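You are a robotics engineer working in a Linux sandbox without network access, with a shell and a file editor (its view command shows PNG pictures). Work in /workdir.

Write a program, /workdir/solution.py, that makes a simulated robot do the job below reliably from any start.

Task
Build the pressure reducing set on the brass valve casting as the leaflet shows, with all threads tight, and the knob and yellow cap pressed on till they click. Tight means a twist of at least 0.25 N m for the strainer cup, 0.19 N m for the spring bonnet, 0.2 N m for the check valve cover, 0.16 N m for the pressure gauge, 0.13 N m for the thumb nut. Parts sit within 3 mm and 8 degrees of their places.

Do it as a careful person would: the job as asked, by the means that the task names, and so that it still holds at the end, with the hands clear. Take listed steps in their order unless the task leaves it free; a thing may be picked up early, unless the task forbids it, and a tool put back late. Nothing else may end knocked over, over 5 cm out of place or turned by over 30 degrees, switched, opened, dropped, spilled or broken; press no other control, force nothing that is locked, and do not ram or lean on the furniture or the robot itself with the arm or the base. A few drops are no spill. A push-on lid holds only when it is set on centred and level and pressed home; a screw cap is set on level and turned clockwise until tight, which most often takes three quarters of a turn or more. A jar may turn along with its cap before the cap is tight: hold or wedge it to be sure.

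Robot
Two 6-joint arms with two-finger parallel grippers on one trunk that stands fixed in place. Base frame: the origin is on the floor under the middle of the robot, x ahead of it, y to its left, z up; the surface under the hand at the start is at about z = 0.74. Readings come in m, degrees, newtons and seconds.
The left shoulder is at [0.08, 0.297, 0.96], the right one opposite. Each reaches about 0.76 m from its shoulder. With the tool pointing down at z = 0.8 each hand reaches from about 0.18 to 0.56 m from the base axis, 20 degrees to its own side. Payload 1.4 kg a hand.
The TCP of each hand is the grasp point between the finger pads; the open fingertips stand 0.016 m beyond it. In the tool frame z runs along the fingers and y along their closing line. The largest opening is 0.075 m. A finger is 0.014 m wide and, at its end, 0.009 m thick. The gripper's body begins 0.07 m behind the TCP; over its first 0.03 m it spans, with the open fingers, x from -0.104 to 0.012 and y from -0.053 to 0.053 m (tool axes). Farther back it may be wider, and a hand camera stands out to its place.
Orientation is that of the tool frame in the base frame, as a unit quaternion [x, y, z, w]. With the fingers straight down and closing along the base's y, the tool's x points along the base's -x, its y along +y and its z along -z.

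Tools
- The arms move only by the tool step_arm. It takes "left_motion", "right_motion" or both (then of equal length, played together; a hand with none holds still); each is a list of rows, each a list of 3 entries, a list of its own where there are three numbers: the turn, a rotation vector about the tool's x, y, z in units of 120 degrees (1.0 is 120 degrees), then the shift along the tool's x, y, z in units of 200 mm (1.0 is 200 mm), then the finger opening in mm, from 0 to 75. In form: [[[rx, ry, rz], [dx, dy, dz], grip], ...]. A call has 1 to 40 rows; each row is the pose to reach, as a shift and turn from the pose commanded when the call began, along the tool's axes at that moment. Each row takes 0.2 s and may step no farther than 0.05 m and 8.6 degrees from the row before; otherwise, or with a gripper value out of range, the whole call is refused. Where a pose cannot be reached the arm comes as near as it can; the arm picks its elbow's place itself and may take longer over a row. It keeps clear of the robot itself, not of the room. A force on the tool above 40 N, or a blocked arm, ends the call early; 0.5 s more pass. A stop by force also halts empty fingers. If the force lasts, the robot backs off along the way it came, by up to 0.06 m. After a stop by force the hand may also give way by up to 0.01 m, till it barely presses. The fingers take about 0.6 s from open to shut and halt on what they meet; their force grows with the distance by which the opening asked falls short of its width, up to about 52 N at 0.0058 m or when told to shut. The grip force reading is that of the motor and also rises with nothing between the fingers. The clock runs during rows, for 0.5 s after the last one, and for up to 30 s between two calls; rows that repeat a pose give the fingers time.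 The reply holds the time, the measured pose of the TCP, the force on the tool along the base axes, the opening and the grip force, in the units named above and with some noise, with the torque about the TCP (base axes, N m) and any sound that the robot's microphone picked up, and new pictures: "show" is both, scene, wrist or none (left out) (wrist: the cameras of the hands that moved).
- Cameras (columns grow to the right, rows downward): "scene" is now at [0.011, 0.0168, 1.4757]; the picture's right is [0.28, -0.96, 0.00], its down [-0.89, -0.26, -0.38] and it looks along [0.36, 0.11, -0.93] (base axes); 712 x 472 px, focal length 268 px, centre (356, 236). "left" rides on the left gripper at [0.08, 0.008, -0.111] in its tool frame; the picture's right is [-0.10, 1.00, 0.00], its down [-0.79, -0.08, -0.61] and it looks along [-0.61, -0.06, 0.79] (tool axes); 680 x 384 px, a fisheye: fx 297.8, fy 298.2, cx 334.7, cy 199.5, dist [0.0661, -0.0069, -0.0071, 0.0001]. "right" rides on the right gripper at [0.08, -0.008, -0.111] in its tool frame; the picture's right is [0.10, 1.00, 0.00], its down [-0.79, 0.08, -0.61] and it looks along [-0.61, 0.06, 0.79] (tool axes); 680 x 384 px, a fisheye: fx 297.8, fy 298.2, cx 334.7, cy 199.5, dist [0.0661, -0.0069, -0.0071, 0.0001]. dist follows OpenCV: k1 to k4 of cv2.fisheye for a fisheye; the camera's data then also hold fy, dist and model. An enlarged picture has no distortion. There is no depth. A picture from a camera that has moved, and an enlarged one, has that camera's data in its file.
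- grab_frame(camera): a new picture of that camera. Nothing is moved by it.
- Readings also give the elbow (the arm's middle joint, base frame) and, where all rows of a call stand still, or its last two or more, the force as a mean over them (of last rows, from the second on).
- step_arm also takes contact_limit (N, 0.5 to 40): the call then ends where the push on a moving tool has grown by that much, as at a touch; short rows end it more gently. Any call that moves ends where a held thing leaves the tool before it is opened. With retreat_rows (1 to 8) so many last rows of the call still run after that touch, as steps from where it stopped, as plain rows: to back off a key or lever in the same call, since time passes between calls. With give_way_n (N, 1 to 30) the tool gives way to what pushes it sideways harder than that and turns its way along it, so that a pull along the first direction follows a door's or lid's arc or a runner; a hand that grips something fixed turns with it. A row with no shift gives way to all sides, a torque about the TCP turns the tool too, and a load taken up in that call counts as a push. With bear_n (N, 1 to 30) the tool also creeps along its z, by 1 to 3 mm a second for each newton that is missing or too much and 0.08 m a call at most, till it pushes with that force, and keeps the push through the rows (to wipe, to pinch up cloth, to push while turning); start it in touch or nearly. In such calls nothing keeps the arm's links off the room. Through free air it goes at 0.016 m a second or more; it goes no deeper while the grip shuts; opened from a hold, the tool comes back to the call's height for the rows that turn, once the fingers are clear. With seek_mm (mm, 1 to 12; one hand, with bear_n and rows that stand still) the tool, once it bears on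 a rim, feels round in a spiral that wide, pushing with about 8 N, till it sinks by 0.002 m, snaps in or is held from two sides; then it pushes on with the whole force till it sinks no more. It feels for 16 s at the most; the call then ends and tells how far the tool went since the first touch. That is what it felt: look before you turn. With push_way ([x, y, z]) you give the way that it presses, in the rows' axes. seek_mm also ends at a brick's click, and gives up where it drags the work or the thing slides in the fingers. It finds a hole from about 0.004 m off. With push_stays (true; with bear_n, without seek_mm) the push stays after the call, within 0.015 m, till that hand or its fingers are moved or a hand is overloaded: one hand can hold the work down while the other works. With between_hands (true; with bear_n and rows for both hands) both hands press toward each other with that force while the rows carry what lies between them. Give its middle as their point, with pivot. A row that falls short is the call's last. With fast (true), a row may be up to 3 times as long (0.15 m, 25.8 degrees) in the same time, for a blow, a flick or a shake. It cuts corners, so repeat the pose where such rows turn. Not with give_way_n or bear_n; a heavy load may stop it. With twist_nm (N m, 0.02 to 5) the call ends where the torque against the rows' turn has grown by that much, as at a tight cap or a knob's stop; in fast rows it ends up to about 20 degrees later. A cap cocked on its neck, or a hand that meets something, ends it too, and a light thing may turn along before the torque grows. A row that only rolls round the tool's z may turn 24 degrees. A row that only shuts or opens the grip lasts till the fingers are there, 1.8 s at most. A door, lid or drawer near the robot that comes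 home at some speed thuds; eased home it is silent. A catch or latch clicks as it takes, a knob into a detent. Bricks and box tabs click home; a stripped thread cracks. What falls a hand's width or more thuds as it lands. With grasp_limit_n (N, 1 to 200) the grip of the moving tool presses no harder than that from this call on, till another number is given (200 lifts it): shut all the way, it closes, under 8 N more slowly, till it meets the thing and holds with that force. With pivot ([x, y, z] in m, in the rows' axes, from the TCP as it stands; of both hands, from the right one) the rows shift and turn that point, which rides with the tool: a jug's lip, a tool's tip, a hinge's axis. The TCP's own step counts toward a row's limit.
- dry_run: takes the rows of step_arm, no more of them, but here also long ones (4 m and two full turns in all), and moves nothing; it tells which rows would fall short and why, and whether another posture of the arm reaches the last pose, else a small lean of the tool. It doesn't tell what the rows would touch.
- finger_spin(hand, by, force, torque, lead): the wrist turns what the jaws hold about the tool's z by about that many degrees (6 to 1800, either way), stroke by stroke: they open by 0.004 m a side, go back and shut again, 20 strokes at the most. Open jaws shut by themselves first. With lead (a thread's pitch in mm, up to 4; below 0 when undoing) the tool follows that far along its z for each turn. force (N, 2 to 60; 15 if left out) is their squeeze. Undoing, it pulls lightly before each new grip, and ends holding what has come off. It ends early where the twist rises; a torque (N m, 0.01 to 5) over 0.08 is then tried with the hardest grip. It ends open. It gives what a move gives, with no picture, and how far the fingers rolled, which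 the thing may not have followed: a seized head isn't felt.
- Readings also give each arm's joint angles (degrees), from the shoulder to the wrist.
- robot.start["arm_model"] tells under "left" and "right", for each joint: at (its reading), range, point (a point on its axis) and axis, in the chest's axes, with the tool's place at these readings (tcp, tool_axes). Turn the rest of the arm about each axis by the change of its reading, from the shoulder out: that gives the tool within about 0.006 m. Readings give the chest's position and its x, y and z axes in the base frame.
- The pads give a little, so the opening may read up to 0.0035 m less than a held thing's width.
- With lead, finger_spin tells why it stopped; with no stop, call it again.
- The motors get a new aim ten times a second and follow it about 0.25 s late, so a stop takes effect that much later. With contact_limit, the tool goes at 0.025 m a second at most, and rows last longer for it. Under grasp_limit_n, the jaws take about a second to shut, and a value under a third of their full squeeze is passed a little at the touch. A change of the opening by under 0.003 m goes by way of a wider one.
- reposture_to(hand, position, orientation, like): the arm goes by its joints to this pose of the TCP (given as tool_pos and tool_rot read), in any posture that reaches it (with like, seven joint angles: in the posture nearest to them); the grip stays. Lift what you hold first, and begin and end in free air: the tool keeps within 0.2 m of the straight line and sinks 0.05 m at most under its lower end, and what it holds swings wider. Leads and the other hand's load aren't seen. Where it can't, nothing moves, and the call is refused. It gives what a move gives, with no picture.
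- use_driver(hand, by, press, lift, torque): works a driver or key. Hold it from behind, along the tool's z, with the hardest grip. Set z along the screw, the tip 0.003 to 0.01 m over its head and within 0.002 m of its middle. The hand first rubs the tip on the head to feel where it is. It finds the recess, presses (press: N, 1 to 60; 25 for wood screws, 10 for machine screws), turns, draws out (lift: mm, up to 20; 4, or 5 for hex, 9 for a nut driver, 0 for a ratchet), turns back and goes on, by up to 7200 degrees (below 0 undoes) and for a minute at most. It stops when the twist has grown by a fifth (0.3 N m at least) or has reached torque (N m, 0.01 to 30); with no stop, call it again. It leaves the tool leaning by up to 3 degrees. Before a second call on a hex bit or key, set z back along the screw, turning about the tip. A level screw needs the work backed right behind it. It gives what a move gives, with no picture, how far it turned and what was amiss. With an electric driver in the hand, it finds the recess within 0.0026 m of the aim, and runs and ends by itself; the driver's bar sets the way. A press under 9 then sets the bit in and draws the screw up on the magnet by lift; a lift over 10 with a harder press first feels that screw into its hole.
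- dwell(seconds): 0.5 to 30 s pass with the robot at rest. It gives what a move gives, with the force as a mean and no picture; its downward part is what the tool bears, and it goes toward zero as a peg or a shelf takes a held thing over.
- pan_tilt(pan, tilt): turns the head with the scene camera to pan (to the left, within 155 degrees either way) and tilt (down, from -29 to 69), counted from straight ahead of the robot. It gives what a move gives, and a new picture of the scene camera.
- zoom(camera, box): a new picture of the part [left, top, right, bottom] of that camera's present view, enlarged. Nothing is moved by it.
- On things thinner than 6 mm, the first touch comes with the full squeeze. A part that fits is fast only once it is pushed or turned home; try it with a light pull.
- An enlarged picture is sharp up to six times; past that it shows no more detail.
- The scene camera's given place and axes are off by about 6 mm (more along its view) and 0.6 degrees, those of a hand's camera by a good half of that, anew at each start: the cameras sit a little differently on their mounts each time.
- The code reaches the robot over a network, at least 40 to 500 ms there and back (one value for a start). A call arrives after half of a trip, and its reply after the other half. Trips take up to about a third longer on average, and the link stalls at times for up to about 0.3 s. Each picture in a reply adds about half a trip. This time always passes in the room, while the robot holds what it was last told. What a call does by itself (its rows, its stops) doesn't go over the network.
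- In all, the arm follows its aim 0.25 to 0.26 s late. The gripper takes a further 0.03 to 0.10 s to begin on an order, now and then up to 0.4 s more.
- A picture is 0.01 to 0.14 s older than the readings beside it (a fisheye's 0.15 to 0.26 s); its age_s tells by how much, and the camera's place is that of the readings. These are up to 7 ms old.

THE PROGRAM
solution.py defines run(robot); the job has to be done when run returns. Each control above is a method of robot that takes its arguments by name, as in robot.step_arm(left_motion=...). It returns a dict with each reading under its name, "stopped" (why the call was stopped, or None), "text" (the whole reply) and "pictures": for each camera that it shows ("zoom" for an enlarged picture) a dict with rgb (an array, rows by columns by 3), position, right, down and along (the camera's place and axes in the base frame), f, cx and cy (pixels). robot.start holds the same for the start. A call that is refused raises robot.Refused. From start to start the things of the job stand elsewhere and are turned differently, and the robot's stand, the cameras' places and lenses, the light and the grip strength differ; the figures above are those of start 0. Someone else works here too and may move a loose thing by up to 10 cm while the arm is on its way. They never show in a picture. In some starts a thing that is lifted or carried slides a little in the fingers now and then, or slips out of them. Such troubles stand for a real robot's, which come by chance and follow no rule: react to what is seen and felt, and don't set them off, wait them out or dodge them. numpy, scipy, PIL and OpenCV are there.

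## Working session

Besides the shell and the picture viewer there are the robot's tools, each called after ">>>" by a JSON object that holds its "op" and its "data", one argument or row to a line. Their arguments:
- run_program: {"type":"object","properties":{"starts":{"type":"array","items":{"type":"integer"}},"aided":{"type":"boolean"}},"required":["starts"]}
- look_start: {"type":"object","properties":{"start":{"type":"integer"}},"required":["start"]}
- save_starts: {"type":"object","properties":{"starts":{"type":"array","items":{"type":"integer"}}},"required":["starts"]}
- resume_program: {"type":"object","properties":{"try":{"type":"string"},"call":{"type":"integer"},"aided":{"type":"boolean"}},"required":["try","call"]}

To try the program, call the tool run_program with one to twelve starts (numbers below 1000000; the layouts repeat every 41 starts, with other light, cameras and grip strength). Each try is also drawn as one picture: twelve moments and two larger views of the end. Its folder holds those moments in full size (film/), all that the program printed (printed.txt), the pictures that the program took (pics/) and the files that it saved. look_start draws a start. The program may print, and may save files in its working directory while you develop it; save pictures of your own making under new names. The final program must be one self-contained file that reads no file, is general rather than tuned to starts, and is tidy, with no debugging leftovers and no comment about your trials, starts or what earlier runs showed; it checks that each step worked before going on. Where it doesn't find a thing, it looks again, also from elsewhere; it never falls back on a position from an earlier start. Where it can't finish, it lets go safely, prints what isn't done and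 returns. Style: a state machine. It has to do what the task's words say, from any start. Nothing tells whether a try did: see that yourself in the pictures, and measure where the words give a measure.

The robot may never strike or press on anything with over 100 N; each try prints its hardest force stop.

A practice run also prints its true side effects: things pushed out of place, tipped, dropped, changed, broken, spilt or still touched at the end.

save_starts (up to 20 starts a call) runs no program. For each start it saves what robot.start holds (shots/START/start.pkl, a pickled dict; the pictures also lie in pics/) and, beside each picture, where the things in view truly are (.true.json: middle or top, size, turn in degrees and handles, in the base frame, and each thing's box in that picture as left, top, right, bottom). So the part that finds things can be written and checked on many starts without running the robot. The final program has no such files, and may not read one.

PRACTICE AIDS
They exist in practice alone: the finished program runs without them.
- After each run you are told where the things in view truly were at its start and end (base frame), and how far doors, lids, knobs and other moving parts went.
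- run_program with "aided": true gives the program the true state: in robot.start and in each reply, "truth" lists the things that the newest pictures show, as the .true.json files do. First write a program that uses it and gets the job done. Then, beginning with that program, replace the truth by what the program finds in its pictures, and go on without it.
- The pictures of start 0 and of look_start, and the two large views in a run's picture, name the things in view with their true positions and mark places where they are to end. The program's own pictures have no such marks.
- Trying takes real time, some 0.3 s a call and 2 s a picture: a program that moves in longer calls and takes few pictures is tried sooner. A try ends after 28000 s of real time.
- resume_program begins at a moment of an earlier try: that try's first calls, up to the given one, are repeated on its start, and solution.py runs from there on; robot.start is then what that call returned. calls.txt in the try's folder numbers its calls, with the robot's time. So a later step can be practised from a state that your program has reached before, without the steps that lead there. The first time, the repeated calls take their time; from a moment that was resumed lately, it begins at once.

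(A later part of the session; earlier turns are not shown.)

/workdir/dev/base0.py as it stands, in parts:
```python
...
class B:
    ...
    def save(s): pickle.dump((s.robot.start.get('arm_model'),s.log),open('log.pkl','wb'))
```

```bash
cd /workdir && cat src/l_fit.py; sed -n 1,151p src/e_kit.py
```

```text
# ---------------------------------------------------------------- fitting parts to the casting

class Fitting:
    """Sets a part in its place with the right hand, and makes it fast."""

    SHIFTS = np.array([0, -0.9, 0.9, 0, 0, 0]) * MM
    YIELD = 3.6 * MM  # how much lower a part may read than it is, while the arm bears on it

    def __init__(self, hands, kind):
        self.hands, self.rig, self.scene, self.arm, self.kind = hands, hands.rig, hands.scene, hands.right, kind
        self.site = self.R = self.offset = self.yaw = self.on = self.back = None
        self.arrived = self.engaged = self.fast = self.sought = False
        self.screwed, self.tries, self.retakes = 0.0, 0, 0

    def plan(self, held, width):
        self.site = Site(self.scene, self.kind)
        self.hands.make_way("right", self.site.at(0))
        cost, self.yaw, self.on, self.back = self.site.plan(held, width)
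        if not np.isfinite(cost):
            raise Trouble(f"there is no room to fit the {self.kind.name}")
        self.align(held)

    def align(self, held):
        """Turns the tool so that the part stands upright; each try is aimed a little otherwise."""
        self.R = self.site.turn_for(held, self.yaw)
        self.offset = held.p + [self.kind.aside + self.SHIFTS[self.tries % len(self.SHIFTS)], 0, 0]

    def within_reach(self):
        """Cuts the tool's turns down to what the arm reaches; tells whether enough is left."""
        def reaches(turn):
            return all(self.arm.reaches(*self.pose(z, turn), 0.5 * DEG) for z in (self.kind.seat, self.kind.start))

        self.on, self.back = ([0.0, *itertools.takewhile(reaches, np.linspace(0, end, int(abs(end) / 0.04) + 1))][-1]
                              for end in (self.on, self.back))
        return self.back - self.on > 24 * DEG if self.kind.fix == "screw" else self.arm.reaches(
            *self.pose(self.kind.start), 0.3 * DEG)

    def pose(self, z, turn=0.0):
        """The tool's pose with the part's foot at this height."""
        R = rot_z(turn) @ self.R
        return self.site.at(z) - R @ self.offset, R

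    def foot(self):
        p, R = self.arm.pose
        return (p + R @ self.offset - self.site.at(0))[2]

    def look(self):
        """Finds the hand, the part in it and the port anew."""
        hands = self.hands
        wide = self.rig.hand_view("right")[0]
        if hands.look_at_held() < 0.15:
            raise Trouble(f"the {self.kind.name} does not lie right in the fingers")
        self.scene.look_at_casting(self.arm, wide, self.site.at(self.kind.mouth), [hands.carried()])
        self.align(hands.held)

    def run(self):
        """Fits the part that is in the hand."""
        self.plan(self.hands.held, self.hands.width)
        for _ in self.SHIFTS:
            self.hands.travel(self.arm, *self.pose(self.site.top + 16 * MM))
            self.arrived, aimed = True, self.pose(0)[0]
            self.look()
            if norm(self.pose(0)[0] - aimed) > 10 * MM or not self.within_reach():
                self.plan(self.hands.held, self.hands.width)
            elif self.enter() and self.fasten():
                return self.let_go()
            else:
                self.withdraw()
        raise Trouble(f"the {self.kind.name} did not go in")

    def withdraw(self):
        self.screwed, self.engaged, self.fast = 0.0, False, False
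        self.tries += 1
        self.arm.relax()
        self.hands.rise(self.arm, max(self.site.top + 16 * MM - self.foot(), 0))

    def retake(self, part):
        """Takes hold of a part that sits unfinished at its port, and works it home or fits it anew."""
        hands, kind, width = self.hands, self.kind, fitting_width(self.kind)
        p, R = self.pose((part.p - self.site.at(0))[2])
        hands.travel(self.arm, p + UP * (hands.clearance(part, p) + 15 * MM), R, grip=width + 10)
        self.rig.hand_view("right")
        hands.close_on(kind, part, Stance(self.arm, p, R, width, width + 10))
        self.scene.fitted.remove(kind.name)
        self.retakes += 1
        begun = (self.engaged or self.entered()) if kind.fix else self.retakes % 2 and self.sink(kind.start)
        if begun and self.fasten():
            return self.let_go()
        self.withdraw()
        return self.run()

    # ---- setting in

    def line_up(self, z, lead):
        """Comes down to just above a height, with the part over the port's middle."""
        for within in np.array([0.7, 0.7, 0.8, 1.0, 1.2]) * MM:
            for height in np.arange(lead, 1.9 * MM, -2.5 * MM):
                self.arm.creep(self.arm.solve_near(*self.pose(z + height)))
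            if norm((self.arm.pose[0] - self.pose(z)[0])[:2]) < within:
                break

    def sink(self, z):
        """Lowers the part in stages too short to press hard; tells whether it got there."""
        while self.foot() > z + 2 * MM:
            was = self.foot()
            goal = max(z - 1 * MM, was - 9 * MM)
            self.arm.move(*self.pose(goal), step=0.003)
            if was - self.foot() < 0.45 * (was - goal):
                return False
        return True

    def entered(self, share=0.4):
        self.hands.check_hold(self.arm)
        return self.foot() < self.kind.start + min(share * (self.kind.mouth - self.kind.start), 3 * MM)

    def enter(self):
        """Sets the part in, feeling for the way where it stalls; a flat ring, which that would cock, only at last."""
        kind, top = self.kind, self.site.top
        flat = kind.height < 0.4 * kind.diameter
        self.arm.clicked = False
        self.line_up(top, 9.5 * MM)
        if top > kind.mouth + 10 * MM and self.sink(kind.mouth + 10 * MM):
            self.line_up(kind.mouth, 7 * MM)
        self.sink(kind.start)
        if not self.entered(0.15 if kind.fix == "screw" else 0.4) and (self.tries > 2 or not flat):
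            self.arm.stay(3, bear_n=8, seek_mm=8, push_way=(-UP @ self.R).tolist())
            if kind.fix == "screw":
                self.hands.check_hold(self.arm)
                return self.foot() < kind.mouth - self.YIELD
        return self.entered() or self.arm.clicked

    def let_go(self):
        kind, arm = self.kind, self.arm
        arm.relax()
        if not kind.fix and self.foot() < kind.start - 2 * MM:
            p, R = arm.pose
            arm.creep(arm.solve_near(p + UP * (kind.start - self.foot()), R))
        self.scene.fitted.append(kind.name)
        self.hands.release(self.hands.width + 7, TABLE_Z + max(kind.start + kind.height, self.site.top))

    # ---- making fast

    def fasten(self):
        self.engaged = True
        self.fast = {"screw": self.screw, "click": self.press, None: lambda: True}[self.kind.fix]()
        return self.fast

    def press(self):
        for force in (9, 15, 22, 28):
            if not self.arm.clicked:
                self.arm.stay(6, bear_n=force)
        return self.arm.clicked

    def turned(self):
        turn = azimuth((self.arm.pose[1] @ self.R.T)[:, 0])
        middle = (self.on + self.back) / 2
        return middle + wrap(turn - middle)

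    def stroke(self, last, z, step=7.5 * DEG, **options):
        """Turns the tool about the port; gives the clockwise turn made and whether it was stopped."""
        first = self.turned()
        turns = np.linspace(first, last, int(abs(last - first) / step) + 2)[1:]
        reply = self.arm.play_path([self.arm.solve(*self.pose(z, turn)) for turn in turns], **options)
        return first - self.turned(), bool(reply["stopped"])

    def regrip(self, turn, z):
        if self.arm.aim is None:
            self.arm.relax()
        self.arm.stay(grip=self.hands.width + 8)
        self.stroke(turn, z, 16 * DEG, fast=True)
        self.arm.approach(*self.pose(z, turn), (1, 1, 2.5))
        self.arm.stay(grip=0)
        self.hands.check_hold(self.arm)

    def screw(self):
        """Turns the part down its thread and tightens it; undoes it again where it jams.

        One that seems tight too soon is tried again from another side, as the hand may have met something.
        """
        kind, jams, stopped, early = self.kind, 0, False, -np.inf
        full = (kind.start - kind.seat) / kind.pitch * 2 * np.pi
        if not self.screwed and self.turned() - self.on < min(70 * DEG, (self.back - self.on) - 5 * DEG):
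            self.stroke(self.back, kind.start, bear_n=4)
        while self.screwed < full + 600 * DEG:
            z = max(kind.start - kind.pitch * self.screwed / (2 * np.pi), kind.seat)
            before, left = self.screwed, full - 70 * DEG - self.screwed
            if self.screwed and self.turned() - self.on < 22 * DEG:
                self.regrip(self.back, z)
            if left > (180 if stopped else 15) * DEG:
                push = dict(bear_n=4) if self.screwed < 90 * DEG else {}
                made, stopped = self.stroke(max(self.on, self.turned() - left), z, twist_nm=0.24, **push)
                self.screwed += made
            elif not self.tighten():
                stopped = False
            elif self.screwed > full - 15 * DEG or self.screwed < early + 12 * DEG:
                return True
            else:
                early, stopped = self.screwed, True
                far_back = self.back - self.turned() > 20 * DEG
                self.regrip(self.back if far_back else min(self.on + 25 * DEG, self.back), z)
            jams = jams + 1 if self.screwed - before < 10 * DEG else 0
            if jams > (2 if left > 0 else 5):
                self.unscrew(self.screwed + 180 * DEG, z)
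                return False
        raise Trouble(f"the {kind.name} turns without getting tight")

    def unscrew(self, angle, z):
        while angle > 0:
            if self.back - self.turned() < 22 * DEG:
                self.regrip(self.on, z)
            made = -self.stroke(self.back, z)[0]
            if made < 5 * DEG:
                raise Trouble(f"the {self.kind.name} is jammed")
            angle, z = angle - made, min(z + self.kind.pitch * made / (2 * np.pi), self.kind.start)

    def tighten(self):
        """Twists a short way by small steps, bearing down so that the casting stays put; tells whether it is tight."""
        arm, torque, readings, twist, effort = self.arm, self.kind.torque, [0.0], 0.0, 0
        push = np.interp(torque, [0.13, 0.2, 0.25], [11.7, 18, 26])
        arm.stay(6, bear_n=push)
        first, place, slid = self.turned(), arm.pose[0], False
        while twist < torque + 0.25 and effort < 25 and self.turned() > self.on - 4 * DEG and not slid:
            free = len(readings) > 2 and readings[-1] < 0.16
            if free and first - self.turned() > 50 * DEG:
                break
            arm.twist((4 if free else 1.5) * DEG, bear_n=push)
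            readings.append(arm.torque[2])
            twist, effort = max(np.mean(readings[-2:]), readings[-1] - 0.1), effort + (0.2 if free else 1)
            slid = not free and norm((arm.pose[0] - place)[:2]) > 6 * MM
        arm.relax()
        if slid:
            self.scene.casting_slid(arm.pose[0] - place)
        self.screwed += first - self.turned()
        return twist > torque + (0.22 if effort < 25 else 0.12)

    # ---- checking

    def inspect(self, leeway=0.0):
        """With the empty hand above the port: the part as it is seen to sit there, or None."""
        arm, kind, site, scene = self.arm, self.kind, self.site, self.scene
        arm.stay(grip=OPEN)
        scene.look_at_casting(arm, self.rig.hand_view("right")[0], site.at(kind.mouth), [])
        view = self.rig.hand_zoom("right", site.part(kind.seat).middle, site.part(0).size + 15 * MM)
        others = [scene.casting, *scene.built(set(KINDS) - {kind.name}), *fingers_at(*arm.pose, arm.width)]
        needed = kind.plain - self.fast * (0.25 if kind.fix else leeway)
        level = [site.part(z) for z in np.arange(kind.seat, kind.mouth + 2 * MM, 3 * MM)]
        cocked = [part.turned(part.middle + UP * 10 * MM, rot(heading(way * DEG) * 13 * DEG))
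                  for part in level[1:] for way in range(0, 360, 45) if kind.height < kind.diameter and not kind.fix]
        for guesses, shift, turn, reach, least in ((level, 0.4, 0.03, 1.5, needed), (cocked, 1, 0.08, 2, kind.plain)):
            fits = [refine(guess, [view], np.array([shift, shift, 2]) * MM, [turn, turn, 0.05], (reach, 1, 0.6), others)
                    for guess in guesses]
            part, share = max(fits, key=lambda fit: fit[1] + 0.03 * (fit is fits[0]), default=(None, 0))
            if share > least:
                return part
        return None

    def inspect_again(self):
        """Comes back to the port, and looks from another side."""
        self.plan(Site(self.scene, self.kind).best_hold(), fitting_width(self.kind))
        self.within_reach()
        turn = np.clip(max(self.on, self.back, key=abs), -35 * DEG, 35 * DEG)
        height = self.hands.clearance(self.site.part(self.kind.mouth), self.pose(0)[0])
        self.hands.travel(self.arm, *self.pose(height + 15 * MM, turn), grip=OPEN)
        return self.inspect(0.2 if self.sought else 0.1)

    def is_done(self, part):
        return (part is not None and (self.fast or not self.kind.fix)
                and part.p[2] < self.site.at(self.kind.seat + 4 * MM)[2] and angle_between(part.axis, UP) < 6 * DEG)


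# ---------------------------------------------------------------- the kit

MAT, WOOD, BRASS, BLACK, WHITE, GREY, STEEL, BLUE, GREEN, YELLOW, ORANGE, RED, CLEAR = range(13)
ALONG_X = rot([0, np.pi / 2, 0])


def ring(inner, outer, height, colour):
    return Lathe([(inner, 0, colour), (outer, 0), (outer, height), (inner, height)])


SHAPES = {
    "cup seal": ring(18, 21.5, 3.6, BLACK),
    "strainer mesh": Lathe([(9.3, 0, WHITE), (11.6, 0), (11.6, 5.3, GREY), (11.6, 54.7, WHITE), (11.6, 60),
                            (9.3, 60, BLACK)]),
    "strainer cup": Lathe([(18, 0, BLACK), (21.6, 0), (21.6, 14), (19.3, 14, CLEAR), (19.3, 55), (16.5, 61), (0, 61),
                           (0, 57), (15.5, 57), (15.5, 14, BLACK), (18, 14)]),
    "reducer cartridge": Lathe([(0, 0, BLUE), (11, 0), (11, 16), (6, 16, BRASS), (6, 31.7), (4.8, 33), (0, 33)]),
    "diaphragm": Lathe([(6.4, 0, BLACK), (18, 0), (18, 3), (10, 3, STEEL), (10, 12.3), (9, 13.2), (6.4, 13.2)]),
    "slip ring": ring(14.6, 17.9, 10, WHITE),
    "coil spring": ring(10.2, 13.2, 40, GREEN),
    "spring plate": Lathe([(0, 0, BRASS), (9.2, 0), (9.2, 6), (13.6, 6), (13.6, 9), (6, 9), (6, 18), (5, 19), (0, 19)]),
    "spring bonnet": Lathe([(22.5, 0, BLACK), (25.3, 0), (25.3, 16.7), (23.5, 18.8), (18.3, 18.8), (18.3, 60.4),
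                            (17, 62), (8, 62, BRASS), (8, 71.7), (6.8, 73), (0, 73), (0, 58, BLACK), (14.5, 58),
                            (14.5, 14), (22.5, 14)]),
    "setting knob": Lathe([(8.3, 0, GREEN), (17, 0), (17, 15.9), (15, 18), (0, 18), (0, 10), (8.3, 10)]),
    "fibre washer": ring(13.3, 16.5, 3.2, ORANGE),
    "check valve": Lathe([(0, 0, WHITE), (10, 0), (10, 22), (7, 22, GREY), (7, 35.4), (0, 35.4)]),
    "check valve cover": Lathe([(13.5, 0, BRASS), (16.5, 0), (16.5, 11.4), (15.5, 12.5), (10.9, 12.5), (10.9, 21),
                                (12.6, 21), (12.6, 26), (11.9, 27.4), (0, 27.4), (0, 23), (8, 23), (8, 10),
                                (13.5, 10)]),
    "pressure gauge": Lathe([(0, 0, BRASS), (6.6, 0), (6.6, 14), (9.6, 14), (9.6, 23, BLACK), (18.5, 23), (20.3, 24.2),
                             (20.3, 41), (18.4, 42, WHITE), (0, 42)]),
    "test point cap": Lathe([(5.9, 0, YELLOW), (7.6, 0), (8.1, 0.6), (8.1, 15.5), (7, 17), (0, 17), (0, 11),
                             (4.85, 11), (4.85, 1.2)]),
    "thumb nut": Lathe([(3.5, 0, BRASS), (6, 0), (6, 4.8), (9.4, 4.8), (9.4, 13.8), (3.5, 13.8)]),
    "stop lever": Group(Block((-8.9, -7.4, 0), (-4.85, 7.4, 8), STEEL), Block((4.85, -7.4, 0), (8.9, 7.4, 8), STEEL),
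                        Block((-4.85, -7.4, 0), (4.85, -3.5, 8), STEEL), Block((-4.85, 3.5, 0), (4.85, 7.4, 8), STEEL),
                        Block((8.9, -7.4, 4.5), (24, 7.4, 8), STEEL), Block((24, -8.3, 2), (55.5, 8.3, 11.5), RED)),
}

PORTS = {"stem": -113, "strainer": -57, "reducer": 3, "check": 57, "test": 88, "gauge": 122}
BOSSES = {"reducer": 48, "strainer": 44, "check": 33}


def port(name, *profile):
    return Lathe([(0, 14, BRASS), *profile]), (PORTS[name] * MM, 0, 0)


CASTING = Group(
    port("stem", (17, 14), (19.5, 25), (10, 39), (10, 47.3), (3, 47.3), (3, 64.3), (1.9, 65.4), (0, 65.4)),
    port("strainer", (19, 14), (22, 30), (22, 42.2), (17.4, 42.2), (17.4, 54.5), (16.5, 55.5), (13.8, 55.5),
         (12.5, 54.2), (12.5, 37), (0, 37)),
    port("reducer", (21, 14), (24, 30), (24, 53.6), (21.4, 53.6), (21.4, 64.3), (20.6, 65.2), (19.2, 65.2),
         (18.4, 64.2), (18.4, 53.4), (12.8, 53.4), (11.8, 52.4), (11.8, 37), (0, 37)),
    port("check", (14, 14), (16.3, 30), (16.3, 50), (12.9, 50), (12.9, 60.7), (12.1, 61.5), (11.4, 61.5), (10.3, 60.4),
         (10.3, 37), (0, 37)),
    port("test", (8.4, 14), (8.4, 45), (4.6, 45), (4.6, 54.2), (3.6, 55.4), (0, 55.4)),
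    port("gauge", (10.4, 14), (10.4, 51.5), (8.1, 51.5), (6.8, 50.4), (6.8, 37), (0, 37)),
    (Lathe([(0, 0, BRASS), (12.8, 0), (12.8, 13), (19.3, 13), (19.3, 25), (16.3, 25), (16.3, 299), (19.3, 299),
            (19.3, 311), (12.8, 311), (12.8, 324), (0, 324)]), (-0.161, 0, 0.0215), ALONG_X),
    *[Block((s - 10.3, -36, 0), (s + 10.3, 36, 6), BRASS) for s in (-57, 97)],
    Block((-117.4, -3.1, 47), (-108.6, 3.1, 55), BRASS), Block((-147, -4.3, 38), (-140, 4.3, 49), BRASS))


class Kind:
    """What is known of a part; heights are in mm above the casting's feet.

    seat: where its foot ends up. mouth: where its foot can first catch on something.
    start: where its foot is when it is let go, or when turning or pressing begins.
    tip: how far above its foot the fingertips hold it for fitting.
    aside: how far along the tool's x it lies from where the hand's slanting view puts it.
    plain: the share of its edges that must be met in a picture of it in its place. fix: how it is made fast.
    """

    def __init__(self, name, port, seat, start, mouth, tip, aside, plain, fix=None, torque=0.0, pitch=1.5,
                 either_way=False, top_heavy=False):
        self.name, self.shape, self.port, self.plain = name, SHAPES[name], PORTS[port] * MM, plain
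        self.seat, self.start, self.mouth, self.tip, self.aside = np.array([seat, start, mouth, tip, aside]) * MM
        self.fix, self.torque, self.pitch = fix, torque, pitch * MM
        self.round, self.either_way, self.top_heavy = isinstance(self.shape, Lathe), either_way, top_heavy
        self.seated = Solid(self.shape, [self.port, 0, self.seat], rot_z(np.pi))

    @cached_property
    def points(self):
        return skin_of(self.shape, 1.5 * MM)[0]

    @cached_property
    def colours(self):
        return skin_of(self.shape, 1.5 * MM)[2]

    @cached_property
    def height(self):
        return self.points[:, 2].max()

    @cached_property
    def diameter(self):
        return 2 * self.points[:, 1].max()

    @cached_property
    def lies(self):
        """The tilts at which the part can rest, upright first, each with how far off it may be let go."""
        tilts = np.arange(-1, 182) * DEG
        section = (self.points.mean(0) - self.points)[:, 1:]
        bends = np.diff(np.sign(np.diff(np.max(section @ [np.sin(tilts), np.cos(tilts)], 0))))
        lows, peaks = tilts[1:-1][bends > 0], tilts[1:-1][bends < 0]
        slacks = [np.min(peaks[peaks > low] - low, initial=np.pi / 2) / 2 for low in lows]
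        return [(low, 3 * DEG if self.top_heavy and not low else slack)
                for low, slack in zip(lows, slacks) if slack > 4 * DEG]


KINDS = {kind.name: kind for kind in (
    Kind("cup seal", "strainer", 42, 43, 55.5, 0, 0.7, 0.7, either_way=True),
    Kind("strainer mesh", "strainer", 37, 38, 55.5, 38, -0.8, 0.5, either_way=True),
    Kind("strainer cup", "strainer", 46, 50.5, 55.5, 36, -0.7, 0.55, "screw", 0.25),
    Kind("reducer cartridge", "reducer", 37, 42, 53.5, 27, 0.4, 0.65),
    Kind("diaphragm", "reducer", 53, 59, 70, 7, 0.6, 0.76),
    Kind("slip ring", "reducer", 57, 58.5, 65, 5.5, 0.7, 0.78, either_way=True),
    Kind("coil spring", "reducer", 57, 58, 68, 22, -1.0, 0.43, either_way=True),
    Kind("spring plate", "reducer", 91, 91.5, 97, 12, -0.4, 0.76),
    Kind("spring bonnet", "reducer", 53, 57.5, 65, 43, -0.2, 0.6, "screw", 0.19),
    Kind("setting knob", "reducer", 115, 118, 126, 3, 0.5, 0.6, "click"),
    Kind("fibre washer", "check", 49, 50.5, 61.5, 0, 0.9, 0.8, either_way=True),
    Kind("check valve", "check", 37, 40, 61.5, 26, 0.8, 0.55),
    Kind("check valve cover", "check", 53, 57.5, 61.5, 4, 1.0, 0.55, "screw", 0.2),
    Kind("test point cap", "test", 44, 47, 55.4, 8, 1.2, 0.6, "click"),
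    Kind("pressure gauge", "gauge", 40, 44.5, 51.5, 27, 0.3, 0.6, "screw", 0.16, top_heavy=True),
    Kind("stop lever", "stem", 48, 49, 65.6, 1, -0.2, 0.6),
    Kind("thumb nut", "stem", 56, 62, 65.6, 6, 0.1, 0.6, "screw", 0.13, pitch=1.0))}


@lru_cache(maxsize=None)
def assembly(*names):
    """The casting with these parts in their places, as one shape."""
    pieces = CASTING.pieces + [piece for name in names for piece in KINDS[name].seated.pieces()]
    return Group(*[(piece.shape, piece.p, piece.R) for piece in pieces])


def peg(x, y, radius, height):
    return Solid(Lathe([(0, 0, WOOD), (radius, 0), (radius, height), (0, height)]), (x * MM, y * MM, 0))


PEGS = [peg(100, 140, 12, 10), peg(-38, 140, 19, 13), peg(-38, 70, 14, 10), peg(-38, -70, 14, 13),
        peg(30, 70, 14, 11), peg(100, -140, 11, 13),
        Solid(Block((-116, 14, 0), (-88, 26, 10), WOOD)), Solid(Block((-116, 62, 0), (-88, 69, 10), WOOD))]
SOCKETS = {name: Solid(SHAPES[name], np.array(place) * MM, rot_z(np.pi / 2)) for name, place in (
    ("strainer mesh", (100, 140, 10)), ("cup seal", (-38, 140, 10)), ("diaphragm", (-38, 70, 10)),
    ("fibre washer", (-38, -70, 10)), ("stop lever", (-102, 20, 6)))}
LEAFLET = Hull([(x, y, z) for x, z in ((-4, 0), (-4, 6), (120, 275), (170, 275), (170, 0)) for y in (-218, 218)])
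BODY = Solid(Hull(list(itertools.product((-100, 160), (-450, 450), (735, 860)))))
```

```bash
cd /workdir && tail -125 runs/036_start125/calls.txt | cut -c1-150 | head -70; cat dev/off.py; cat dev/t_lever.py
```

```text
744 979.4 s zoom
745 979.7 s zoom
746 980.0 s zoom
747 980.4 s zoom
748 980.7 s zoom
749 981.0 s zoom
750 981.3 s zoom
751 981.6 s zoom
752 983.5 s step_arm
753 985.3 s step_arm
754 993.0 s step_arm
755 994.2 s dwell
756 994.5 s grab_frame
757 996.5 s dwell
758 996.7 s zoom
759 1000.3 s step_arm
760 1001.5 s dwell
761 1001.8 s grab_frame
762 1003.7 s dwell
763 1003.9 s zoom
764 1006.7 s step_arm
765 1006.9 s dry_run
766 1009.9 s step_arm
767 1011.1 s dwell
768 1011.3 s grab_frame
769 1012.9 s dwell
770 1013.1 s zoom
771 1014.2 s dry_run
772 1014.5 s dry_run
773 1015.8 s step_arm
774 1017.1 s dwell
775 1017.3 s grab_frame
776 1019.4 s dwell
777 1019.6 s zoom
778 1021.1 s reposture_to
779 1023.1 s step_arm
780 1025.7 s step_arm
781 1027.5 s step_arm
782 1029.3 s step_arm
783 1030.5 s pan_tilt
784 1030.8 s zoom
785 1031.1 s zoom
786 1031.5 s zoom
787 1031.8 s zoom
788 1032.2 s zoom
789 1032.5 s zoom
790 1032.8 s zoom
791 1033.1 s zoom
792 1033.5 s zoom
793 1033.8 s zoom
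794 1034.2 s zoom
795 1034.5 s zoom
796 1036.3 s step_arm
797 1038.1 s step_arm
798 1046.8 s step_arm
799 1048.0 s dwell
800 1048.2 s grab_frame
801 1050.3 s dwell
802 1050.5 s zoom
803 1054.1 s step_arm
804 1055.3 s dwell
805 1055.5 s grab_frame
806 1057.6 s dwell
807 1057.8 s zoom
808 1060.7 s step_arm
809 1061.0 s dry_run
810 1063.5 s step_arm
811 1064.8 s dwell
812 1065.0 s grab_frame
813 1066.9 s dwell
"""offline planning: hands_at(folder, n) gives a Handling as it stood at call n"""
exec(open('/workdir/dev/rp.py').read())
class OffArm(Arm):
    def __init__(s,hand,x=None,mount=None):
        s.hand=hand; s.model=ArmModel(hand); s.play=np.zeros(6); s.grip=s.width=75.; s.aim=None
        if x is not None: s.model.x=x.copy()
        s.q=inverse(hand,HOME[hand],tool_turn(0)); s.mount_p,s.mount_R,s.camera=mount
    def blocked(s,postures):
        cloud=gripper_cloud(0,40)[::2]
        return np.array([BODY.distance(placed(cloud,*s.model.pose(q,s.play))).min()<-0.004 for q in postures])
class OffRig: pass
def kept(folder):
    fn=f'/workdir/keep/{folder}.pkl'
    if not os.path.exists(fn):
        n,wide,T=next(head_sets(folder)); weight=MatMap(T).weight>0
        C={c[0]:c[3] for c in calls(folder)}; R=recs(folder); X={}; M={}
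        for h in SIDE:
            m=ArmModel(h); last=None
            for r in R[1:]:
                if 'models' in r: m.x=r['models'][h]; continue
                k=max(k for k in C if k<=r['n'] and h+'_tool_pos' in C[k]); q=q_of(C[k],h)
                if last is None or norm(q-last)>0.05: m.learn(q,np.zeros(6),*r['arms'][h][:2],np.diag([1e-6]*3+[1e-5]*3)); last=q
            X[h]=m.x; cam=load(f'/workdir/start0/pics/000_{h}.png'); cam.rgb=None
            r0=dict(left=([0.3057,0.2506,0.9742],[0,1,.003,.002]),right=([0.2697,-0.0334,0.9759],[-.003,1,.004,-.001]))[h]; p,Rr=np.array(r0[0]),from_quaternion(r0[1])
            M[h]=(Rr.T@(cam.p-p),Rr.T@cam.R,cam.__dict__)
        pickle.dump(dict(weight=np.packbits(weight),X=X,M=M,recs=R),open(fn,'wb'))
    return pickle.load(open(fn,'rb'))
def hands_at(folder,n,tags=None):
    K=kept(folder); r=[r for r in K['recs'] if r['n']<=n and (tags is None or r['tag'] in tags)][-1]
    rig=OffRig(); rig.board=Board(*r['board']); rig.mat=OffRig(); rig.mat.grid=plane_grid(MAP_ORIGIN,MAP_SHAPE,MM,TABLE_Z); rig.mat.weight=np.unpackbits(K['weight']).reshape(MAP_SHAPE)
    def cam(d): v=object.__new__(View); v.__dict__.update(d); return v
    rig.arms={h:OffArm(h,K['X'][h],(*K['M'][h][:2],cam(K['M'][h][2]))) for h in SIDE}
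    S=Scene(rig); S.casting=Solid(CASTING,*r['casting']); S.add_leaflet(r['leaflet'] and Solid(LEAFLET,*r['leaflet']))
    S.fitted=list(r['fitted']); S.loose={k:Solid(SHAPES[k],*v) for k,v in r['loose'].items()}
    H=Handling(rig,S); H.make_way=lambda *a:None; H.rec=r; return H
def plan_pic(H,stances=(),solids=()):
    S=H.scene; T=S.terrain(); h=np.maximum(T.floor,T.things); im=cv2.applyColorMap(np.clip((h-.73)/.14*255,0,255).astype(np.uint8),cv2.COLORMAP_VIRIDIS)[...,::-1].copy()
    for s in stances:
        c=placed(gripper_cloud(round(s.width),round(s.opening)),s.p,s.R); i,j=cells_of(c); im[i,j]=np.where(c[:,2:]<.8,(255,0,0),(255,200,200))
    for s in solids: im[cells_of(s.skin(2*MM)[0])]=(255,255,255)
    return np.ascontiguousarray(im[::-1,::-1])
def say(g): return g and f'{g.arm.hand[0]} c {g.cost:.1f} lean {g.lean/DEG:.0f} yaw {azimuth(g.R[:,1])/DEG-90:.0f} pitch {np.arctan2(g.R[2,0],-g.R[2,2])/DEG:.0f} p {g.p*1000} open {g.opening:.0f}'

_ee=Evidence.either_end
def either_end(self,kind,seen):
    ends=list(_ee(self,kind,seen))
    if not kind.round: Q.insert(0,'ends '+' '.join(f'{angle_between(e.solid.axis,UP)/DEG:.0f}:{e.score*t:.1f}' for e,t in ends)+f' known {JOB.scene.side_known}')
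    return ends
Evidence.either_end=either_end
def run(robot):
    global JOB
    robot=Counted(robot); J=JOB=Job(robot); robot.rig=JOB.rig
    J.set_up(); S,H=J.scene,J.hands; kind=KINDS['stop lever']; J.todo=[kind]
    S.missing=lambda:[k for k in J.todo if k.name not in S.loose]
    arm=H.right
    H.travel(arm,np.array([0.42,-0.2,0.95]),tool_turn(0))
    q=arm.q.copy(); q[5]=-115*DEG; arm.play_path([q]); 
    qs=np.array([np.r_[q[:5],a*DEG] for a in range(40,111,10)])
    print('DRY',arm.blocked(qs),robot.last['text'][:300])
    def tilt(): return round(angle_between(S.loose[kind.name].axis,UP)/DEG) if kind.name in S.loose else None, robot.truth.get(kind.name,{}).get('tilt')
    def safely(f,*a):
        try: return f(*a)
        except (Trouble,robot.Refused) as e:
            print('!!',e); 
            try: J.make_safe(); J.find()
            except (Trouble,robot.Refused) as e: print('!!!',e)
    def ready():
        if not S.side_known:
            H.look_from_aside(kind,H.right); S.side_known=True; print('SIDE',tilt())
        if S.loose[kind.name].axis[2]>0.99: return True
        H.transfer(kind)
    def side():
        S.side_known=False; H.look_from_aside(kind,H.right); S.side_known=True; print('SIDE',tilt())
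    safely(side)
    safely(H.transfer,kind); safely(side)
    print('FLIP on purpose')
    p=S.loose[kind.name]; S.loose[kind.name]=p.turned(p.middle,rot(p.R[:,0]*np.pi))
    for k in range(6):
        if safely(ready): break
        print('  state',tilt(),S.side_known)
    print('NOW',tilt(),f't {robot.t:.0f}'); safely(side)
    for k in range(8):
        if safely(ready): break
        print('  state',tilt(),S.side_known)
    safely(side)
    print('END',tilt(),f't {robot.t:.0f}')
```

```bash
cd /workdir && rm -f tmp/m.png && python3 -c "
from PIL import Image
import glob
d='runs/036_start125/pics/'
fs=['899_left','901_zoom','904_left','906_zoom','911_right','913_zoom','918_right','920_zoom']
W=Image.new('RGB',(680*2+ 2*0,384*4))
for i,f in enumerate(fs):
    im=Image.open(d+f+'.png').convert('RGB'); im.thumbnail((680,384)); W.paste(im,((i%2)*680,(i//2)*384))
W.save('tmp/m.png')
"; ls runs/036_start125/pics | head -5; sed -n 1,362p src/i_find.py
```

```text
000_left.json
000_left.png
000_right.json
000_right.png
000_scene.json


# ---------------------------------------------------------------- telling things by colour and outline

MAT_MIDDLE, MAT_REACH = np.array([0.43, 0, TABLE_Z]), np.array([0.23, 0.5, 1])
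DIRECTIONS, EDGE_WORTH, GLARE = 8, 4, 231
BARE_WOOD = np.float32([32, -14, 60])

# Each material's colours as (share, three mean hues, their spreads) in hundredths; wood's are relative to its grain.
PALETTE = {
    MAT: [(80, -1, 0, 3, 5, 5, 22), (20, 2, -2, -33, 5, 5, 23)],
    WOOD: [(60, 1, 0, 0, 3, 4, 10), (18, 8, -7, -22, 5, 6, 22), (20, 18, -18, -65, 8, 9, 33),
           (2, -7, 10, 8, 5, 6, 17)],
    BRASS: [(41, 38, -30, 14, 5, 6, 26), (18, 28, -4, 35, 9, 16, 36), (18, 44, -45, -1, 5, 8, 25),
            (14, 28, -35, -67, 15, 11, 33), (5, 32, -14, -140, 10, 12, 25), (5, 55, -67, -19, 7, 12, 33)],
    BLACK: [(58, 23, 15, -53, 5, 6, 45), (28, 24, 6, -101, 11, 6, 40), (15, 42, -10, -88, 9, 10, 51)],
    WHITE: [(65, 22, 16, 69, 5, 6, 26), (23, 24, 6, 28, 6, 6, 35), (12, 36, -6, 26, 5, 6, 27)],
    GREY: [(57, 20, 16, 30, 5, 6, 33), (43, 32, 0, 9, 6, 8, 27)],
    STEEL: [(57, 22, 16, 64, 5, 6, 23), (28, 33, 3, -47, 7, 8, 56), (15, 44, -20, -8, 5, 7, 34)],
    BLUE: [(37, 1, 55, -47, 19, 17, 47), (32, -50, 80, -10, 16, 14, 21), (31, -40, 84, -77, 16, 10, 35)],
    GREEN: [(40, -67, -51, -61, 25, 11, 34), (37, -59, -34, 12, 13, 7, 26), (23, -87, -50, 8, 7, 6, 20)],
    YELLOW: [(49, 22, -36, 55, 5, 25, 19), (33, 50, -136, -32, 8, 30, 30), (18, 36, -109, 36, 6, 29, 27)],
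    ORANGE: [(76, 60, -26, 32, 11, 6, 20), (24, 92, -47, -35, 13, 11, 29)],
    RED: [(61, 98, 8, 13, 20, 5, 19), (39, 126, -13, -36, 31, 12, 34)],
    CLEAR: [(64, 16, 17, 54, 5, 5, 26), (36, 18, 11, -4, 6, 5, 24)],
}


def mat_colour(view):
    pixels = np.stack(np.meshgrid(*[np.arange(0, n, 4) for n in view.size]), -1)
    mat = mat_mask(view.rgb)[::4, ::4] & np.all(np.abs(view.on_plane(pixels, TABLE_Z) - MAT_MIDDLE) < MAT_REACH, -1)
    if mat.sum() < 30:
        raise Trouble("the bench mat is not in view")
    return np.median(view.rgb[::4, ::4][mat], 0).astype(np.float32) + 6


def plan_view(wide, tiles, low, high, z, step):
    """Pictures from one camera joined into a view straight down, with a pixel to each step at height z.

    Its colours are given in units of the mat's colour; they are zero where nothing is seen.
    """
    grid = plane_grid(low, np.rint((high - low)[:2] / step).astype(int), step, z)
    base = warp(wide.rgb.astype(np.float32) + 6, wide, grid)
    base[~shrink(base[..., 0] > 5.9, 3)] = 0
    total, weight = base.copy(), np.ones(grid.shape[:2], np.float32)
    for tile in tiles:
        corners = (tile.on_plane(tile.size * np.array([[0, 0], [0, 1], [1, 0], [1, 1]]), z) - low)[:, :2] / step
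        part = tuple(slice(max(int(a), 0), max(int(b), 0)) for a, b in zip(corners.min(0), corners.max(0)))
        if min(weight[part].shape) < 20:
            continue
        feather = cv2.distanceTransform(np.pad(np.ones(tile.size[::-1] - 6, np.uint8), 3), cv2.DIST_L1, 3)
        smooth = blur(tile.rgb.astype(np.float32) + 6, 0.35 * step * tile.scale(grid[part].mean((0, 1))))
        image = warp(np.dstack([smooth, np.minimum(feather, 40)]), tile, grid[part])
        image, inside = image[..., :3], image[..., 3]
        own, other = image[inside > 0][::7], base[part][inside > 0][::7]
        sound = (np.maximum(own, other).max(-1) < GLARE) & (np.minimum(own, other).min(-1) > 30)
        if sound.sum() > 100:
            gain = np.median(other[sound] / own[sound], 0)
            trust = inside ** 2 * min(gain.mean(), 1.5) ** 4
            total[part] += np.maximum(image * gain, base[part] * (image > GLARE)) * trust[..., None]
            weight[part] += trust
    cy, cx = (wide.p - low)[:2] / step
    return View(dict(rgb=total / weight[..., None] / mat_colour(wide), position=wide.p, right=[0, 1, 0],
                     down=[1, 0, 0], along=-UP, f=(wide.p[2] - z) / step, cx=cx, cy=cy))


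def hues(rgb):
    """Redness, blueness and lightness, in hundredths of log scales."""
    return np.log(rgb + 1e-3) @ np.float32([[100, 0, 30], [-100, -100, 50], [0, 100, 20]])


def grain(hue, on_board, pace):
    """The hues of the bare board, which change across its grain and hardly along it."""
    if on_board.sum() < 100 * pace:
        return BARE_WOOD
    usual = np.clip(np.median(hue[on_board][::5], 0), BARE_WOOD - [16, 16, 45], BARE_WOOD + [16, 20, 60])
    relative = (np.clip(hue - usual, [-16, -20, -25], [16, 22, 35]) * on_board[..., None] * 3 + 128).astype(np.uint8)
    narrow = cv2.medianBlur(np.ascontiguousarray(relative[:, ::pace]), 9)
    return usual + (cv2.resize(narrow, hue.shape[1::-1]).astype(np.float32) - 128) / 3


def likelihood(hue, material):
    layers, total = np.moveaxis(hue, -1, 0).astype(np.float32, order="C"), 0
    for share, *row in PALETTE[material]:
        distance = sum(np.square((layer - mean) / spread) for layer, mean, spread in zip(layers, row[:3], row[3:]))
        total = total + share * 630 / (row[3] * row[4] * row[5]) * np.exp(-0.5 * np.minimum(distance, 60))
    return total


@lru_cache(maxsize=None)
def aspect(shape, distance, polar, around):
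    """What an eye sees of a shape: skin points with their colours and areas, and edges with their tangents."""
    solid = Solid(shape)
    eye = solid.middle + distance * (np.sin(polar) * heading(around) + np.cos(polar) * UP)
    spacing = np.clip(solid.size / 14, 1.2 * MM, 3 * MM)
    points, normals, colours = solid.skin(spacing)
    facing = np.sum(normals * unit(eye - points), 1)
    seen = facing > 0.15
    seen[seen] = ~solid.hides(points[seen], eye)
    rims, tangents = solid.edges(eye, spacing)
    worth = np.r_[facing[seen] * (spacing / MM) ** 2, np.full(len(rims), EDGE_WORTH * spacing / MM)]
    return np.r_[points[seen], rims], colours[seen], tangents, worth.astype(np.float32)


def seen_from(solid, eye):
    """The solid's aspect in the base frame."""
    sight = (eye - solid.middle) @ solid.R
    polar, around, turn = angle_between(sight, UP), azimuth(sight), solid.R
    if isinstance(solid.shape, Lathe):
        polar, around, turn = round(polar / 0.1) * 0.1, 0, turn @ rot_z(around)
    else:
        polar, around = round(polar / 0.2) * 0.2, round(around / 0.3) * 0.3
    points, colours, tangents, worth = aspect(solid.shape, 0.75 if norm(sight) > 0.35 else 0.18, polar, around)
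    return solid.p + points @ turn.T, colours, tangents @ turn.T, worth


def tipped(tilts):
    """Turns that tip a round part by these angles, in a coarse ring of directions."""
    return [rot(heading(around) * tilt) for tilt in tilts
            for around in np.linspace(0, 2 * np.pi, 1 + int(15 * abs(np.sin(tilt))), endpoint=False)]


@lru_cache(maxsize=None)
def rests(kind):
    """The ways in which a part can lie on level ground."""
    if not kind.round:
        return [rot_z(yaw * DEG) @ rot([roll * DEG, 0, 0]) for yaw in range(0, 360, 15) for roll in (0, 90, 180, 270)]
    outline = np.r_[kind.shape.starts, kind.shape.starts * [-1, 1]]
    hull = outline[cv2.convexHull(np.float32(outline / MM), returnPoints=False).ravel()]
    tilts = {round(abs(azimuth(side)), 3) for side in np.roll(hull, -1, 0) - hull if norm(side) > 6 * MM}
    return tipped(sorted(tilt for tilt in tilts if tilt < 1.6 or not kind.either_way))


class Sighting:
    """How a solid fits a picture: its score, how well colours and edges agree, and how much of it is in view."""

    def __init__(self, solid, values, shown, worth, edge):
        self.solid, self.score, self.shown = solid, values @ worth, shown @ worth / worth.sum()
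        self.colour, self.outline = (values[part] @ worth[part] / ((0.75 * shown[part] + 0.25) @ worth[part])
                                     for part in (~edge, edge))
        self.quality = np.clip(self.colour + 0.9, 0, 1.7) * np.clip(self.outline, 0, 0.7)


class Evidence:
    """For each pixel of a plan view, how much speaks for each material and for an edge in each direction.

    The mat's layer tells instead whether the pixel is seen and not yet explained, the wood's whether it is bare.
    """

    SCALE = 40

    def __init__(self, view, board):
        self.view, self.board = view, board
        self.per_mm = view.f[0] / (view.p[2] - BOARD_Z) * MM
        corner, following = view.on_plane([[0, 0], [0, 1]], TABLE_Z)
        self.ground = plane_grid(corner, view.size[::-1], following[0] - corner[0], TABLE_Z)
        nearer = (view.p[2] - BOARD_Z) / (view.p[2] - TABLE_Z)
        raised = in_strips(lambda ground: board.outside(view.p + (ground - view.p) * nearer), self.ground)
        beyond = np.minimum(in_strips(board.outside, self.ground), raised)
        seen = shrink(np.pad(view.rgb[2:-2, 2:-2, 0] > 0, 2), 5)
        self.layers = np.zeros((*seen.shape, len(PALETTE) + DIRECTIONS), np.int8)
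        self.weigh_colours(seen & (raised < -2 * MM), beyond)
        self.weigh_edges((np.abs(raised) < 1.5 * MM) | (np.abs(beyond) < 1.5 * MM))
        self.blank(~seen | (in_strips(board.in_work_area, self.ground) == 0))

    def weigh_colours(self, on_board, beyond):
        hue = hues(self.view.rgb)
        wood = hue - grain(hue, on_board, round(10 * self.per_mm))
        for first in range(0, len(hue), 64):
            rows = slice(first, first + 64)
            odds = [likelihood((wood if material == WOOD else hue)[rows], material) for material in PALETTE]
            odds[WOOD] = odds[MAT] * (beyond[rows] > -4 * MM) + odds[WOOD] * (beyond[rows] < 4 * MM)
            rest = odds[WOOD] + 0.1 * sum(odds[2:]) + 0.2
            odds[BRASS] = odds[BRASS] + 0.3 * odds[WHITE] + 0.6 * odds[WOOD] * on_board[rows]
            for k, own in enumerate(odds):
                self.layers[rows, :, k] = np.clip(np.log((own + 0.1) / rest), -1.5, 1.5) * self.SCALE
            self.layers[rows, :, WOOD] = np.where(odds[WOOD] > 0.5 * rest, 1, -1)
        self.layers[..., MAT] = 1

    def weigh_edges(self, board_rim):
        image = blur(np.sqrt(90 * self.view.rgb), 0.5)
        image = np.dstack([cv2.Sobel(image, -1, *order, scale=1 / 8) for order in ((1, 0), (0, 1))])

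        def slopes(strip):
            return np.stack([norm(strip[..., 3:] * np.float32(np.cos(a)) - strip[..., :3] * np.float32(np.sin(a)))
                             for a in np.arange(DIRECTIONS) * np.pi / DIRECTIONS])

        steepest = in_strips(lambda strip: slopes(strip).max(0), image) + 1e-3
        usual = steepest ** 3 * (blur(steepest, 1.8) + 0.07)
        for first in range(0, len(image), 64):
            rows = slice(first, first + 64)
            weights = np.clip(slopes(image[rows]) ** 4 / usual[rows] - 0.6, -0.5, np.where(board_rim[rows], 0.25, 1))
            self.layers[rows, :, len(PALETTE):] = np.moveaxis(weights, 0, -1) * self.SCALE

    def blank(self, mask):
        self.layers[mask] = 0

    def claim(self, solid):
        """Takes a solid's outline out of the evidence."""
        mask = np.zeros(self.layers.shape[:2], np.uint8)
        for piece in solid.pieces():
            if isinstance(piece.shape, Hull):
                rays = unit(piece.at(piece.shape.corners) - self.view.p)
                rays[:, 2] = np.minimum(rays[:, 2], -0.1)
                outline = cv2.convexHull(np.rint(self.view.project(self.view.p + rays)).astype(np.int32))
                cv2.fillConvexPoly(mask, outline, 1)
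            else:
                spots = np.rint(self.view.project(piece.skin(1.5 * MM)[0])).astype(int)
                spots = spots[self.view.shows(spots)]
                mask[spots[:, 1], spots[:, 0]] = 1
        self.blank(grow(mask, 2 * round(2 * self.per_mm) + 1))

    def marks(self, solid):
        """The pixel, layer and worth of each point at which a solid is tested."""
        points, colours, tangents, worth = seen_from(solid, self.view.p)
        pixels = self.view.project(points)
        along = self.view.project(points[len(colours):] + 1e-4 * tangents) - pixels[len(colours):]
        direction = np.rint(azimuth(along.T) / np.pi * DIRECTIONS).astype(int) % DIRECTIONS
        return np.rint(pixels).astype(int), np.r_[colours, len(PALETTE) + direction], worth

    def values(self, pixels, layers):
        pixels = np.clip(pixels, 0, self.view.size - 1)
        return self.layers[pixels[..., 1], pixels[..., 0], layers]

    def judge(self, solid):
        pixels, layers, worth = self.marks(solid)
        return Sighting(solid, self.values(pixels, layers) / self.SCALE, self.values(pixels, MAT), worth,
                        layers >= len(PALETTE))

    def slide(self, solid, reach, step):
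        """The best score of a solid as it slides over the picture by so many mm, and where its middle then shows."""
        pixels, layers, worth = self.marks(solid)
        offsets = np.arange(-int(reach / step), int(reach / step) + 1) * max(1, round(step * self.per_mm))
        shifts = np.stack(np.meshgrid(offsets, offsets), -1).reshape(-1, 2)
        strides = np.array([1, self.view.size[0]]) * self.layers.shape[2]
        cells = (shifts @ strides)[:, None] + (np.clip(pixels, 0, self.view.size - 1) @ strides + layers)
        scores = self.layers.take(cells, mode="clip") @ worth / self.SCALE
        return scores.max(), self.view.project(solid.middle) + shifts[scores.argmax()]

    def rested(self, shape, R, pixel):
        """The shape at rest on the bench, with its middle showing at this pixel."""
        middle = ball_of(shape)[0]
        points = (skin_of(shape, 3 * MM)[0] - middle) @ R.T
        low = points[:, 2].min()
        points = points[points[:, 2] < low + BOARD_Z - TABLE_Z]
        heights = TABLE_Z - low + np.r_[np.arange(13) * MM, BOARD_Z - TABLE_Z]
        middles = self.view.on_plane(pixel, heights[:, None])
        cloud = middles[:, None] + points
        sunk = np.max(np.minimum(BOARD_Z - cloud[..., 2], -self.board.outside(cloud)), 1)
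        return Solid(shape, middles[np.argmax(sunk < np.where(heights < heights[-1], 1.5 * MM, 1))] - R @ middle, R)

    def climb(self, shape, R, pixel, free=False):
        """Shifts a shape and turns it, about the vertical or freely, to where it fits best."""
        score, pixel = self.slide(self.rested(shape, R, pixel), 3, 1)
        turnable = free or not isinstance(shape, Lathe) or abs(R[2, 2]) < 0.99
        step = min(8 * DEG, 5 * MM / ball_of(shape)[1]) if turnable else 0
        while step > 0.8 * MM / ball_of(shape)[1]:
            was = score
            for axis, sign in itertools.product(R.T[:2] if free else [UP], (-1, 1)):
                turned = rot(axis * sign * step) @ R
                other, where = self.slide(self.rested(shape, turned, pixel), 2, 1)
                if other > score:
                    score, pixel, R = other, where, turned
            step *= 0.9 if score > was else 0.5
        score, pixel = self.slide(self.rested(shape, R, pixel), 1, 0.5)
        return self.judge(self.rested(shape, R, pixel))

    def sweep(self, shape, turns, pixel, reach, count):
        """The few best, and well distinct, among these turns of a shape, each with its pixel."""
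        trials = [(*self.slide(self.rested(shape, R, pixel), reach, max(1.5, reach / 6)), R) for R in turns]
        axes, kept = np.s_[:, 2:] if isinstance(shape, Lathe) else np.s_[:], []
        for _, where, R in sorted(trials, key=lambda trial: -trial[0]):
            if len(kept) < count and all(np.abs(R - other)[axes].max() > 0.5 for other, _ in kept):
                kept.append((R, where))
        return kept

    def search(self, kind, pixel, reach):
        """The best fit of a part within so many mm of a pixel; it lies level unless it plainly leans on something."""
        shape = kind.shape
        starts = self.sweep(shape, rests(kind), pixel, reach, 3)
        if kind.round and all(R[2, 2] < 0.99 for R, _ in starts):
            starts += self.sweep(shape, [np.eye(3)], pixel, reach, 1)
        fits = [self.climb(shape, R, where) for R, where in starts]
        level = max(fits, key=lambda seen: seen.score + abs(seen.score) * 0.04 * (seen.solid.axis[2] > 0.99))
        if not kind.round:
            return level
        pixel, poor = self.view.project(level.solid.middle), level.quality < 0.3 and level.colour > 0.3
        propped = poor or abs(self.board.outside(level.solid.middle)) < kind.diameter / 2 + 8 * MM
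        starts = [(level.solid.R, pixel)] + self.sweep(shape, tipped(np.radians([20, 40]) if propped else []), pixel,
                                                       reach if poor else 6, 1 + poor)
        leaning = max((self.climb(shape, R, where, True) for R, where in starts), key=lambda seen: seen.score)
        plain = leaning.score - level.score > abs(level.score) * (0.06 if propped else 0.25)
        return leaning if plain and angle_between(leaning.solid.axis, level.solid.axis) > 8 * DEG else level

    def either_end(self, kind, seen):
        """A sighting, and the part turned over if that fits nearly as well; each with its trust."""
        yield seen, 1.0
        if not kind.either_way and (seen.score > 0 or not kind.round):
            other = self.climb(kind.shape, seen.solid.R @ rot([np.pi, 0, 0]), self.view.project(seen.solid.middle))
            if other.score > 0.8 * seen.score or not kind.round:
                yield other, 1 + 0.06 * other.solid.axis[2]

    def proposals(self, kind, tried):
        """The places not yet tried that hold most of a part's colours."""
        shares = np.bincount(kind.colours, minlength=len(PALETTE)) / len(kind.colours)
        size = int(1.5 * ball_of(kind.shape)[1] / MM * self.per_mm / 2) | 1
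        vote, layers = 0, self.layers[::2, ::2]
        for k in np.flatnonzero(shares > 0.1):
            layer = np.clip(layers[..., k] / np.float32(self.SCALE) + 0.9, 0, 1.5) * layers[..., MAT]
            vote = vote + np.minimum(cv2.blur(layer, (size, size)), 1.5 * shares[k])
        sharp = cv2.blur((layers[..., len(PALETTE):].max(-1) > self.SCALE / 2).astype(np.float32), (size, size))
        vote = blur(vote * np.minimum(sharp / 0.1, 1), 1 + size / 8)
        peaks = (vote > 0.06) & (vote >= cv2.dilate(vote, np.ones((size, size), np.uint8)))
        for pixel in np.argwhere(peaks)[np.argsort(-vote[peaks])][:, ::-1] * 2.0:
            if all(norm(pixel - other) > size / 2 for other in tried):
                tried.append(pixel)
                yield pixel

    def find(self, kinds, least):
        """Finds those of the parts that are in view, the plainest first, and claims them."""
        found, entries, tried = {}, [], {kind: [] for kind in kinds}
        for count, needed in zip((2, 1, 3, 3), np.maximum((0.55, 0.4, 0.3, 0), least)):
            for kind in kinds:
                reach = int(0.5 * ball_of(kind.shape)[1] / MM) + 2
                for pixel in itertools.islice(self.proposals(kind, tried[kind]), count * (kind.name not in found)):
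                    entries.append((self.search(kind, pixel, reach), kind))
            while entries := [(self.judge(seen.solid), kind) for seen, kind in entries if kind.name not in found]:
                seen, kind = max(entries, key=lambda entry: entry[0].score * max(entry[0].quality - needed, 0) ** 0.5)
                if seen.quality <= needed:
                    break
                found[kind.name] = seen
                self.claim(seen.solid)
        return found

    def match(self, layer, boxes, degrees):
        """Fits a pattern of boxes to a layer; gives the share met, the pixel and the yaw."""
        vote = cv2.resize(np.sign(layer).astype(np.float32), None, fx=0.25, fy=0.25, interpolation=cv2.INTER_AREA)
        origin = self.view.on_plane([1.5, 1.5], TABLE_Z)
        step = self.view.on_plane([1.5, 5.5], TABLE_Z)[0] - origin[0]
        share, place, yaw = match_pattern(vote, origin, step, boxes, degrees)
        return share, self.view.project(at_height(place, TABLE_Z)), yaw

    def find_leaflet(self):
        boxes = [([0, -0.21], [0.06, 0.21], -1), ([-0.02, -0.21], [0, 0.21], 2),
                 ([0, 0.24], [0.03, 0.27], 2), ([0, -0.27], [0.03, -0.24], 2)]
        share, pixel, yaw = self.match(self.layers[..., WOOD], boxes, np.arange(-18, 19, 1.5))
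        return Solid(LEAFLET, self.view.on_plane(pixel, TABLE_Z), rot_z(yaw)) if share > 0.4 else None

    def find_casting(self, shape):
        _, pixel, yaw = self.match(self.layers[..., BRASS], [([-0.16, -0.018], [0.16, 0.018], 1)], range(0, 180, 3))
        fits = [self.follow(self.rested(shape, rot_z(turn), pixel), 24) for turn in (yaw, yaw + np.pi)]
        return max(fits, key=lambda seen: seen.score)

    def follow(self, solid, reach):
        """The best fit of a solid that may have slid by so many mm and turned a little."""
        return self.climb(solid.shape, solid.R, self.slide(solid, reach, 2)[1])

    def confirm(self, solid, reach=4):
        """The best fit of a solid close to where it is thought to be."""
        _, pixel = self.slide(solid, reach, 1)
        shift = self.view.on_plane(pixel, solid.middle[2]) - solid.middle
        return self.judge(Solid(solid.shape, solid.p + shift, solid.R))
```

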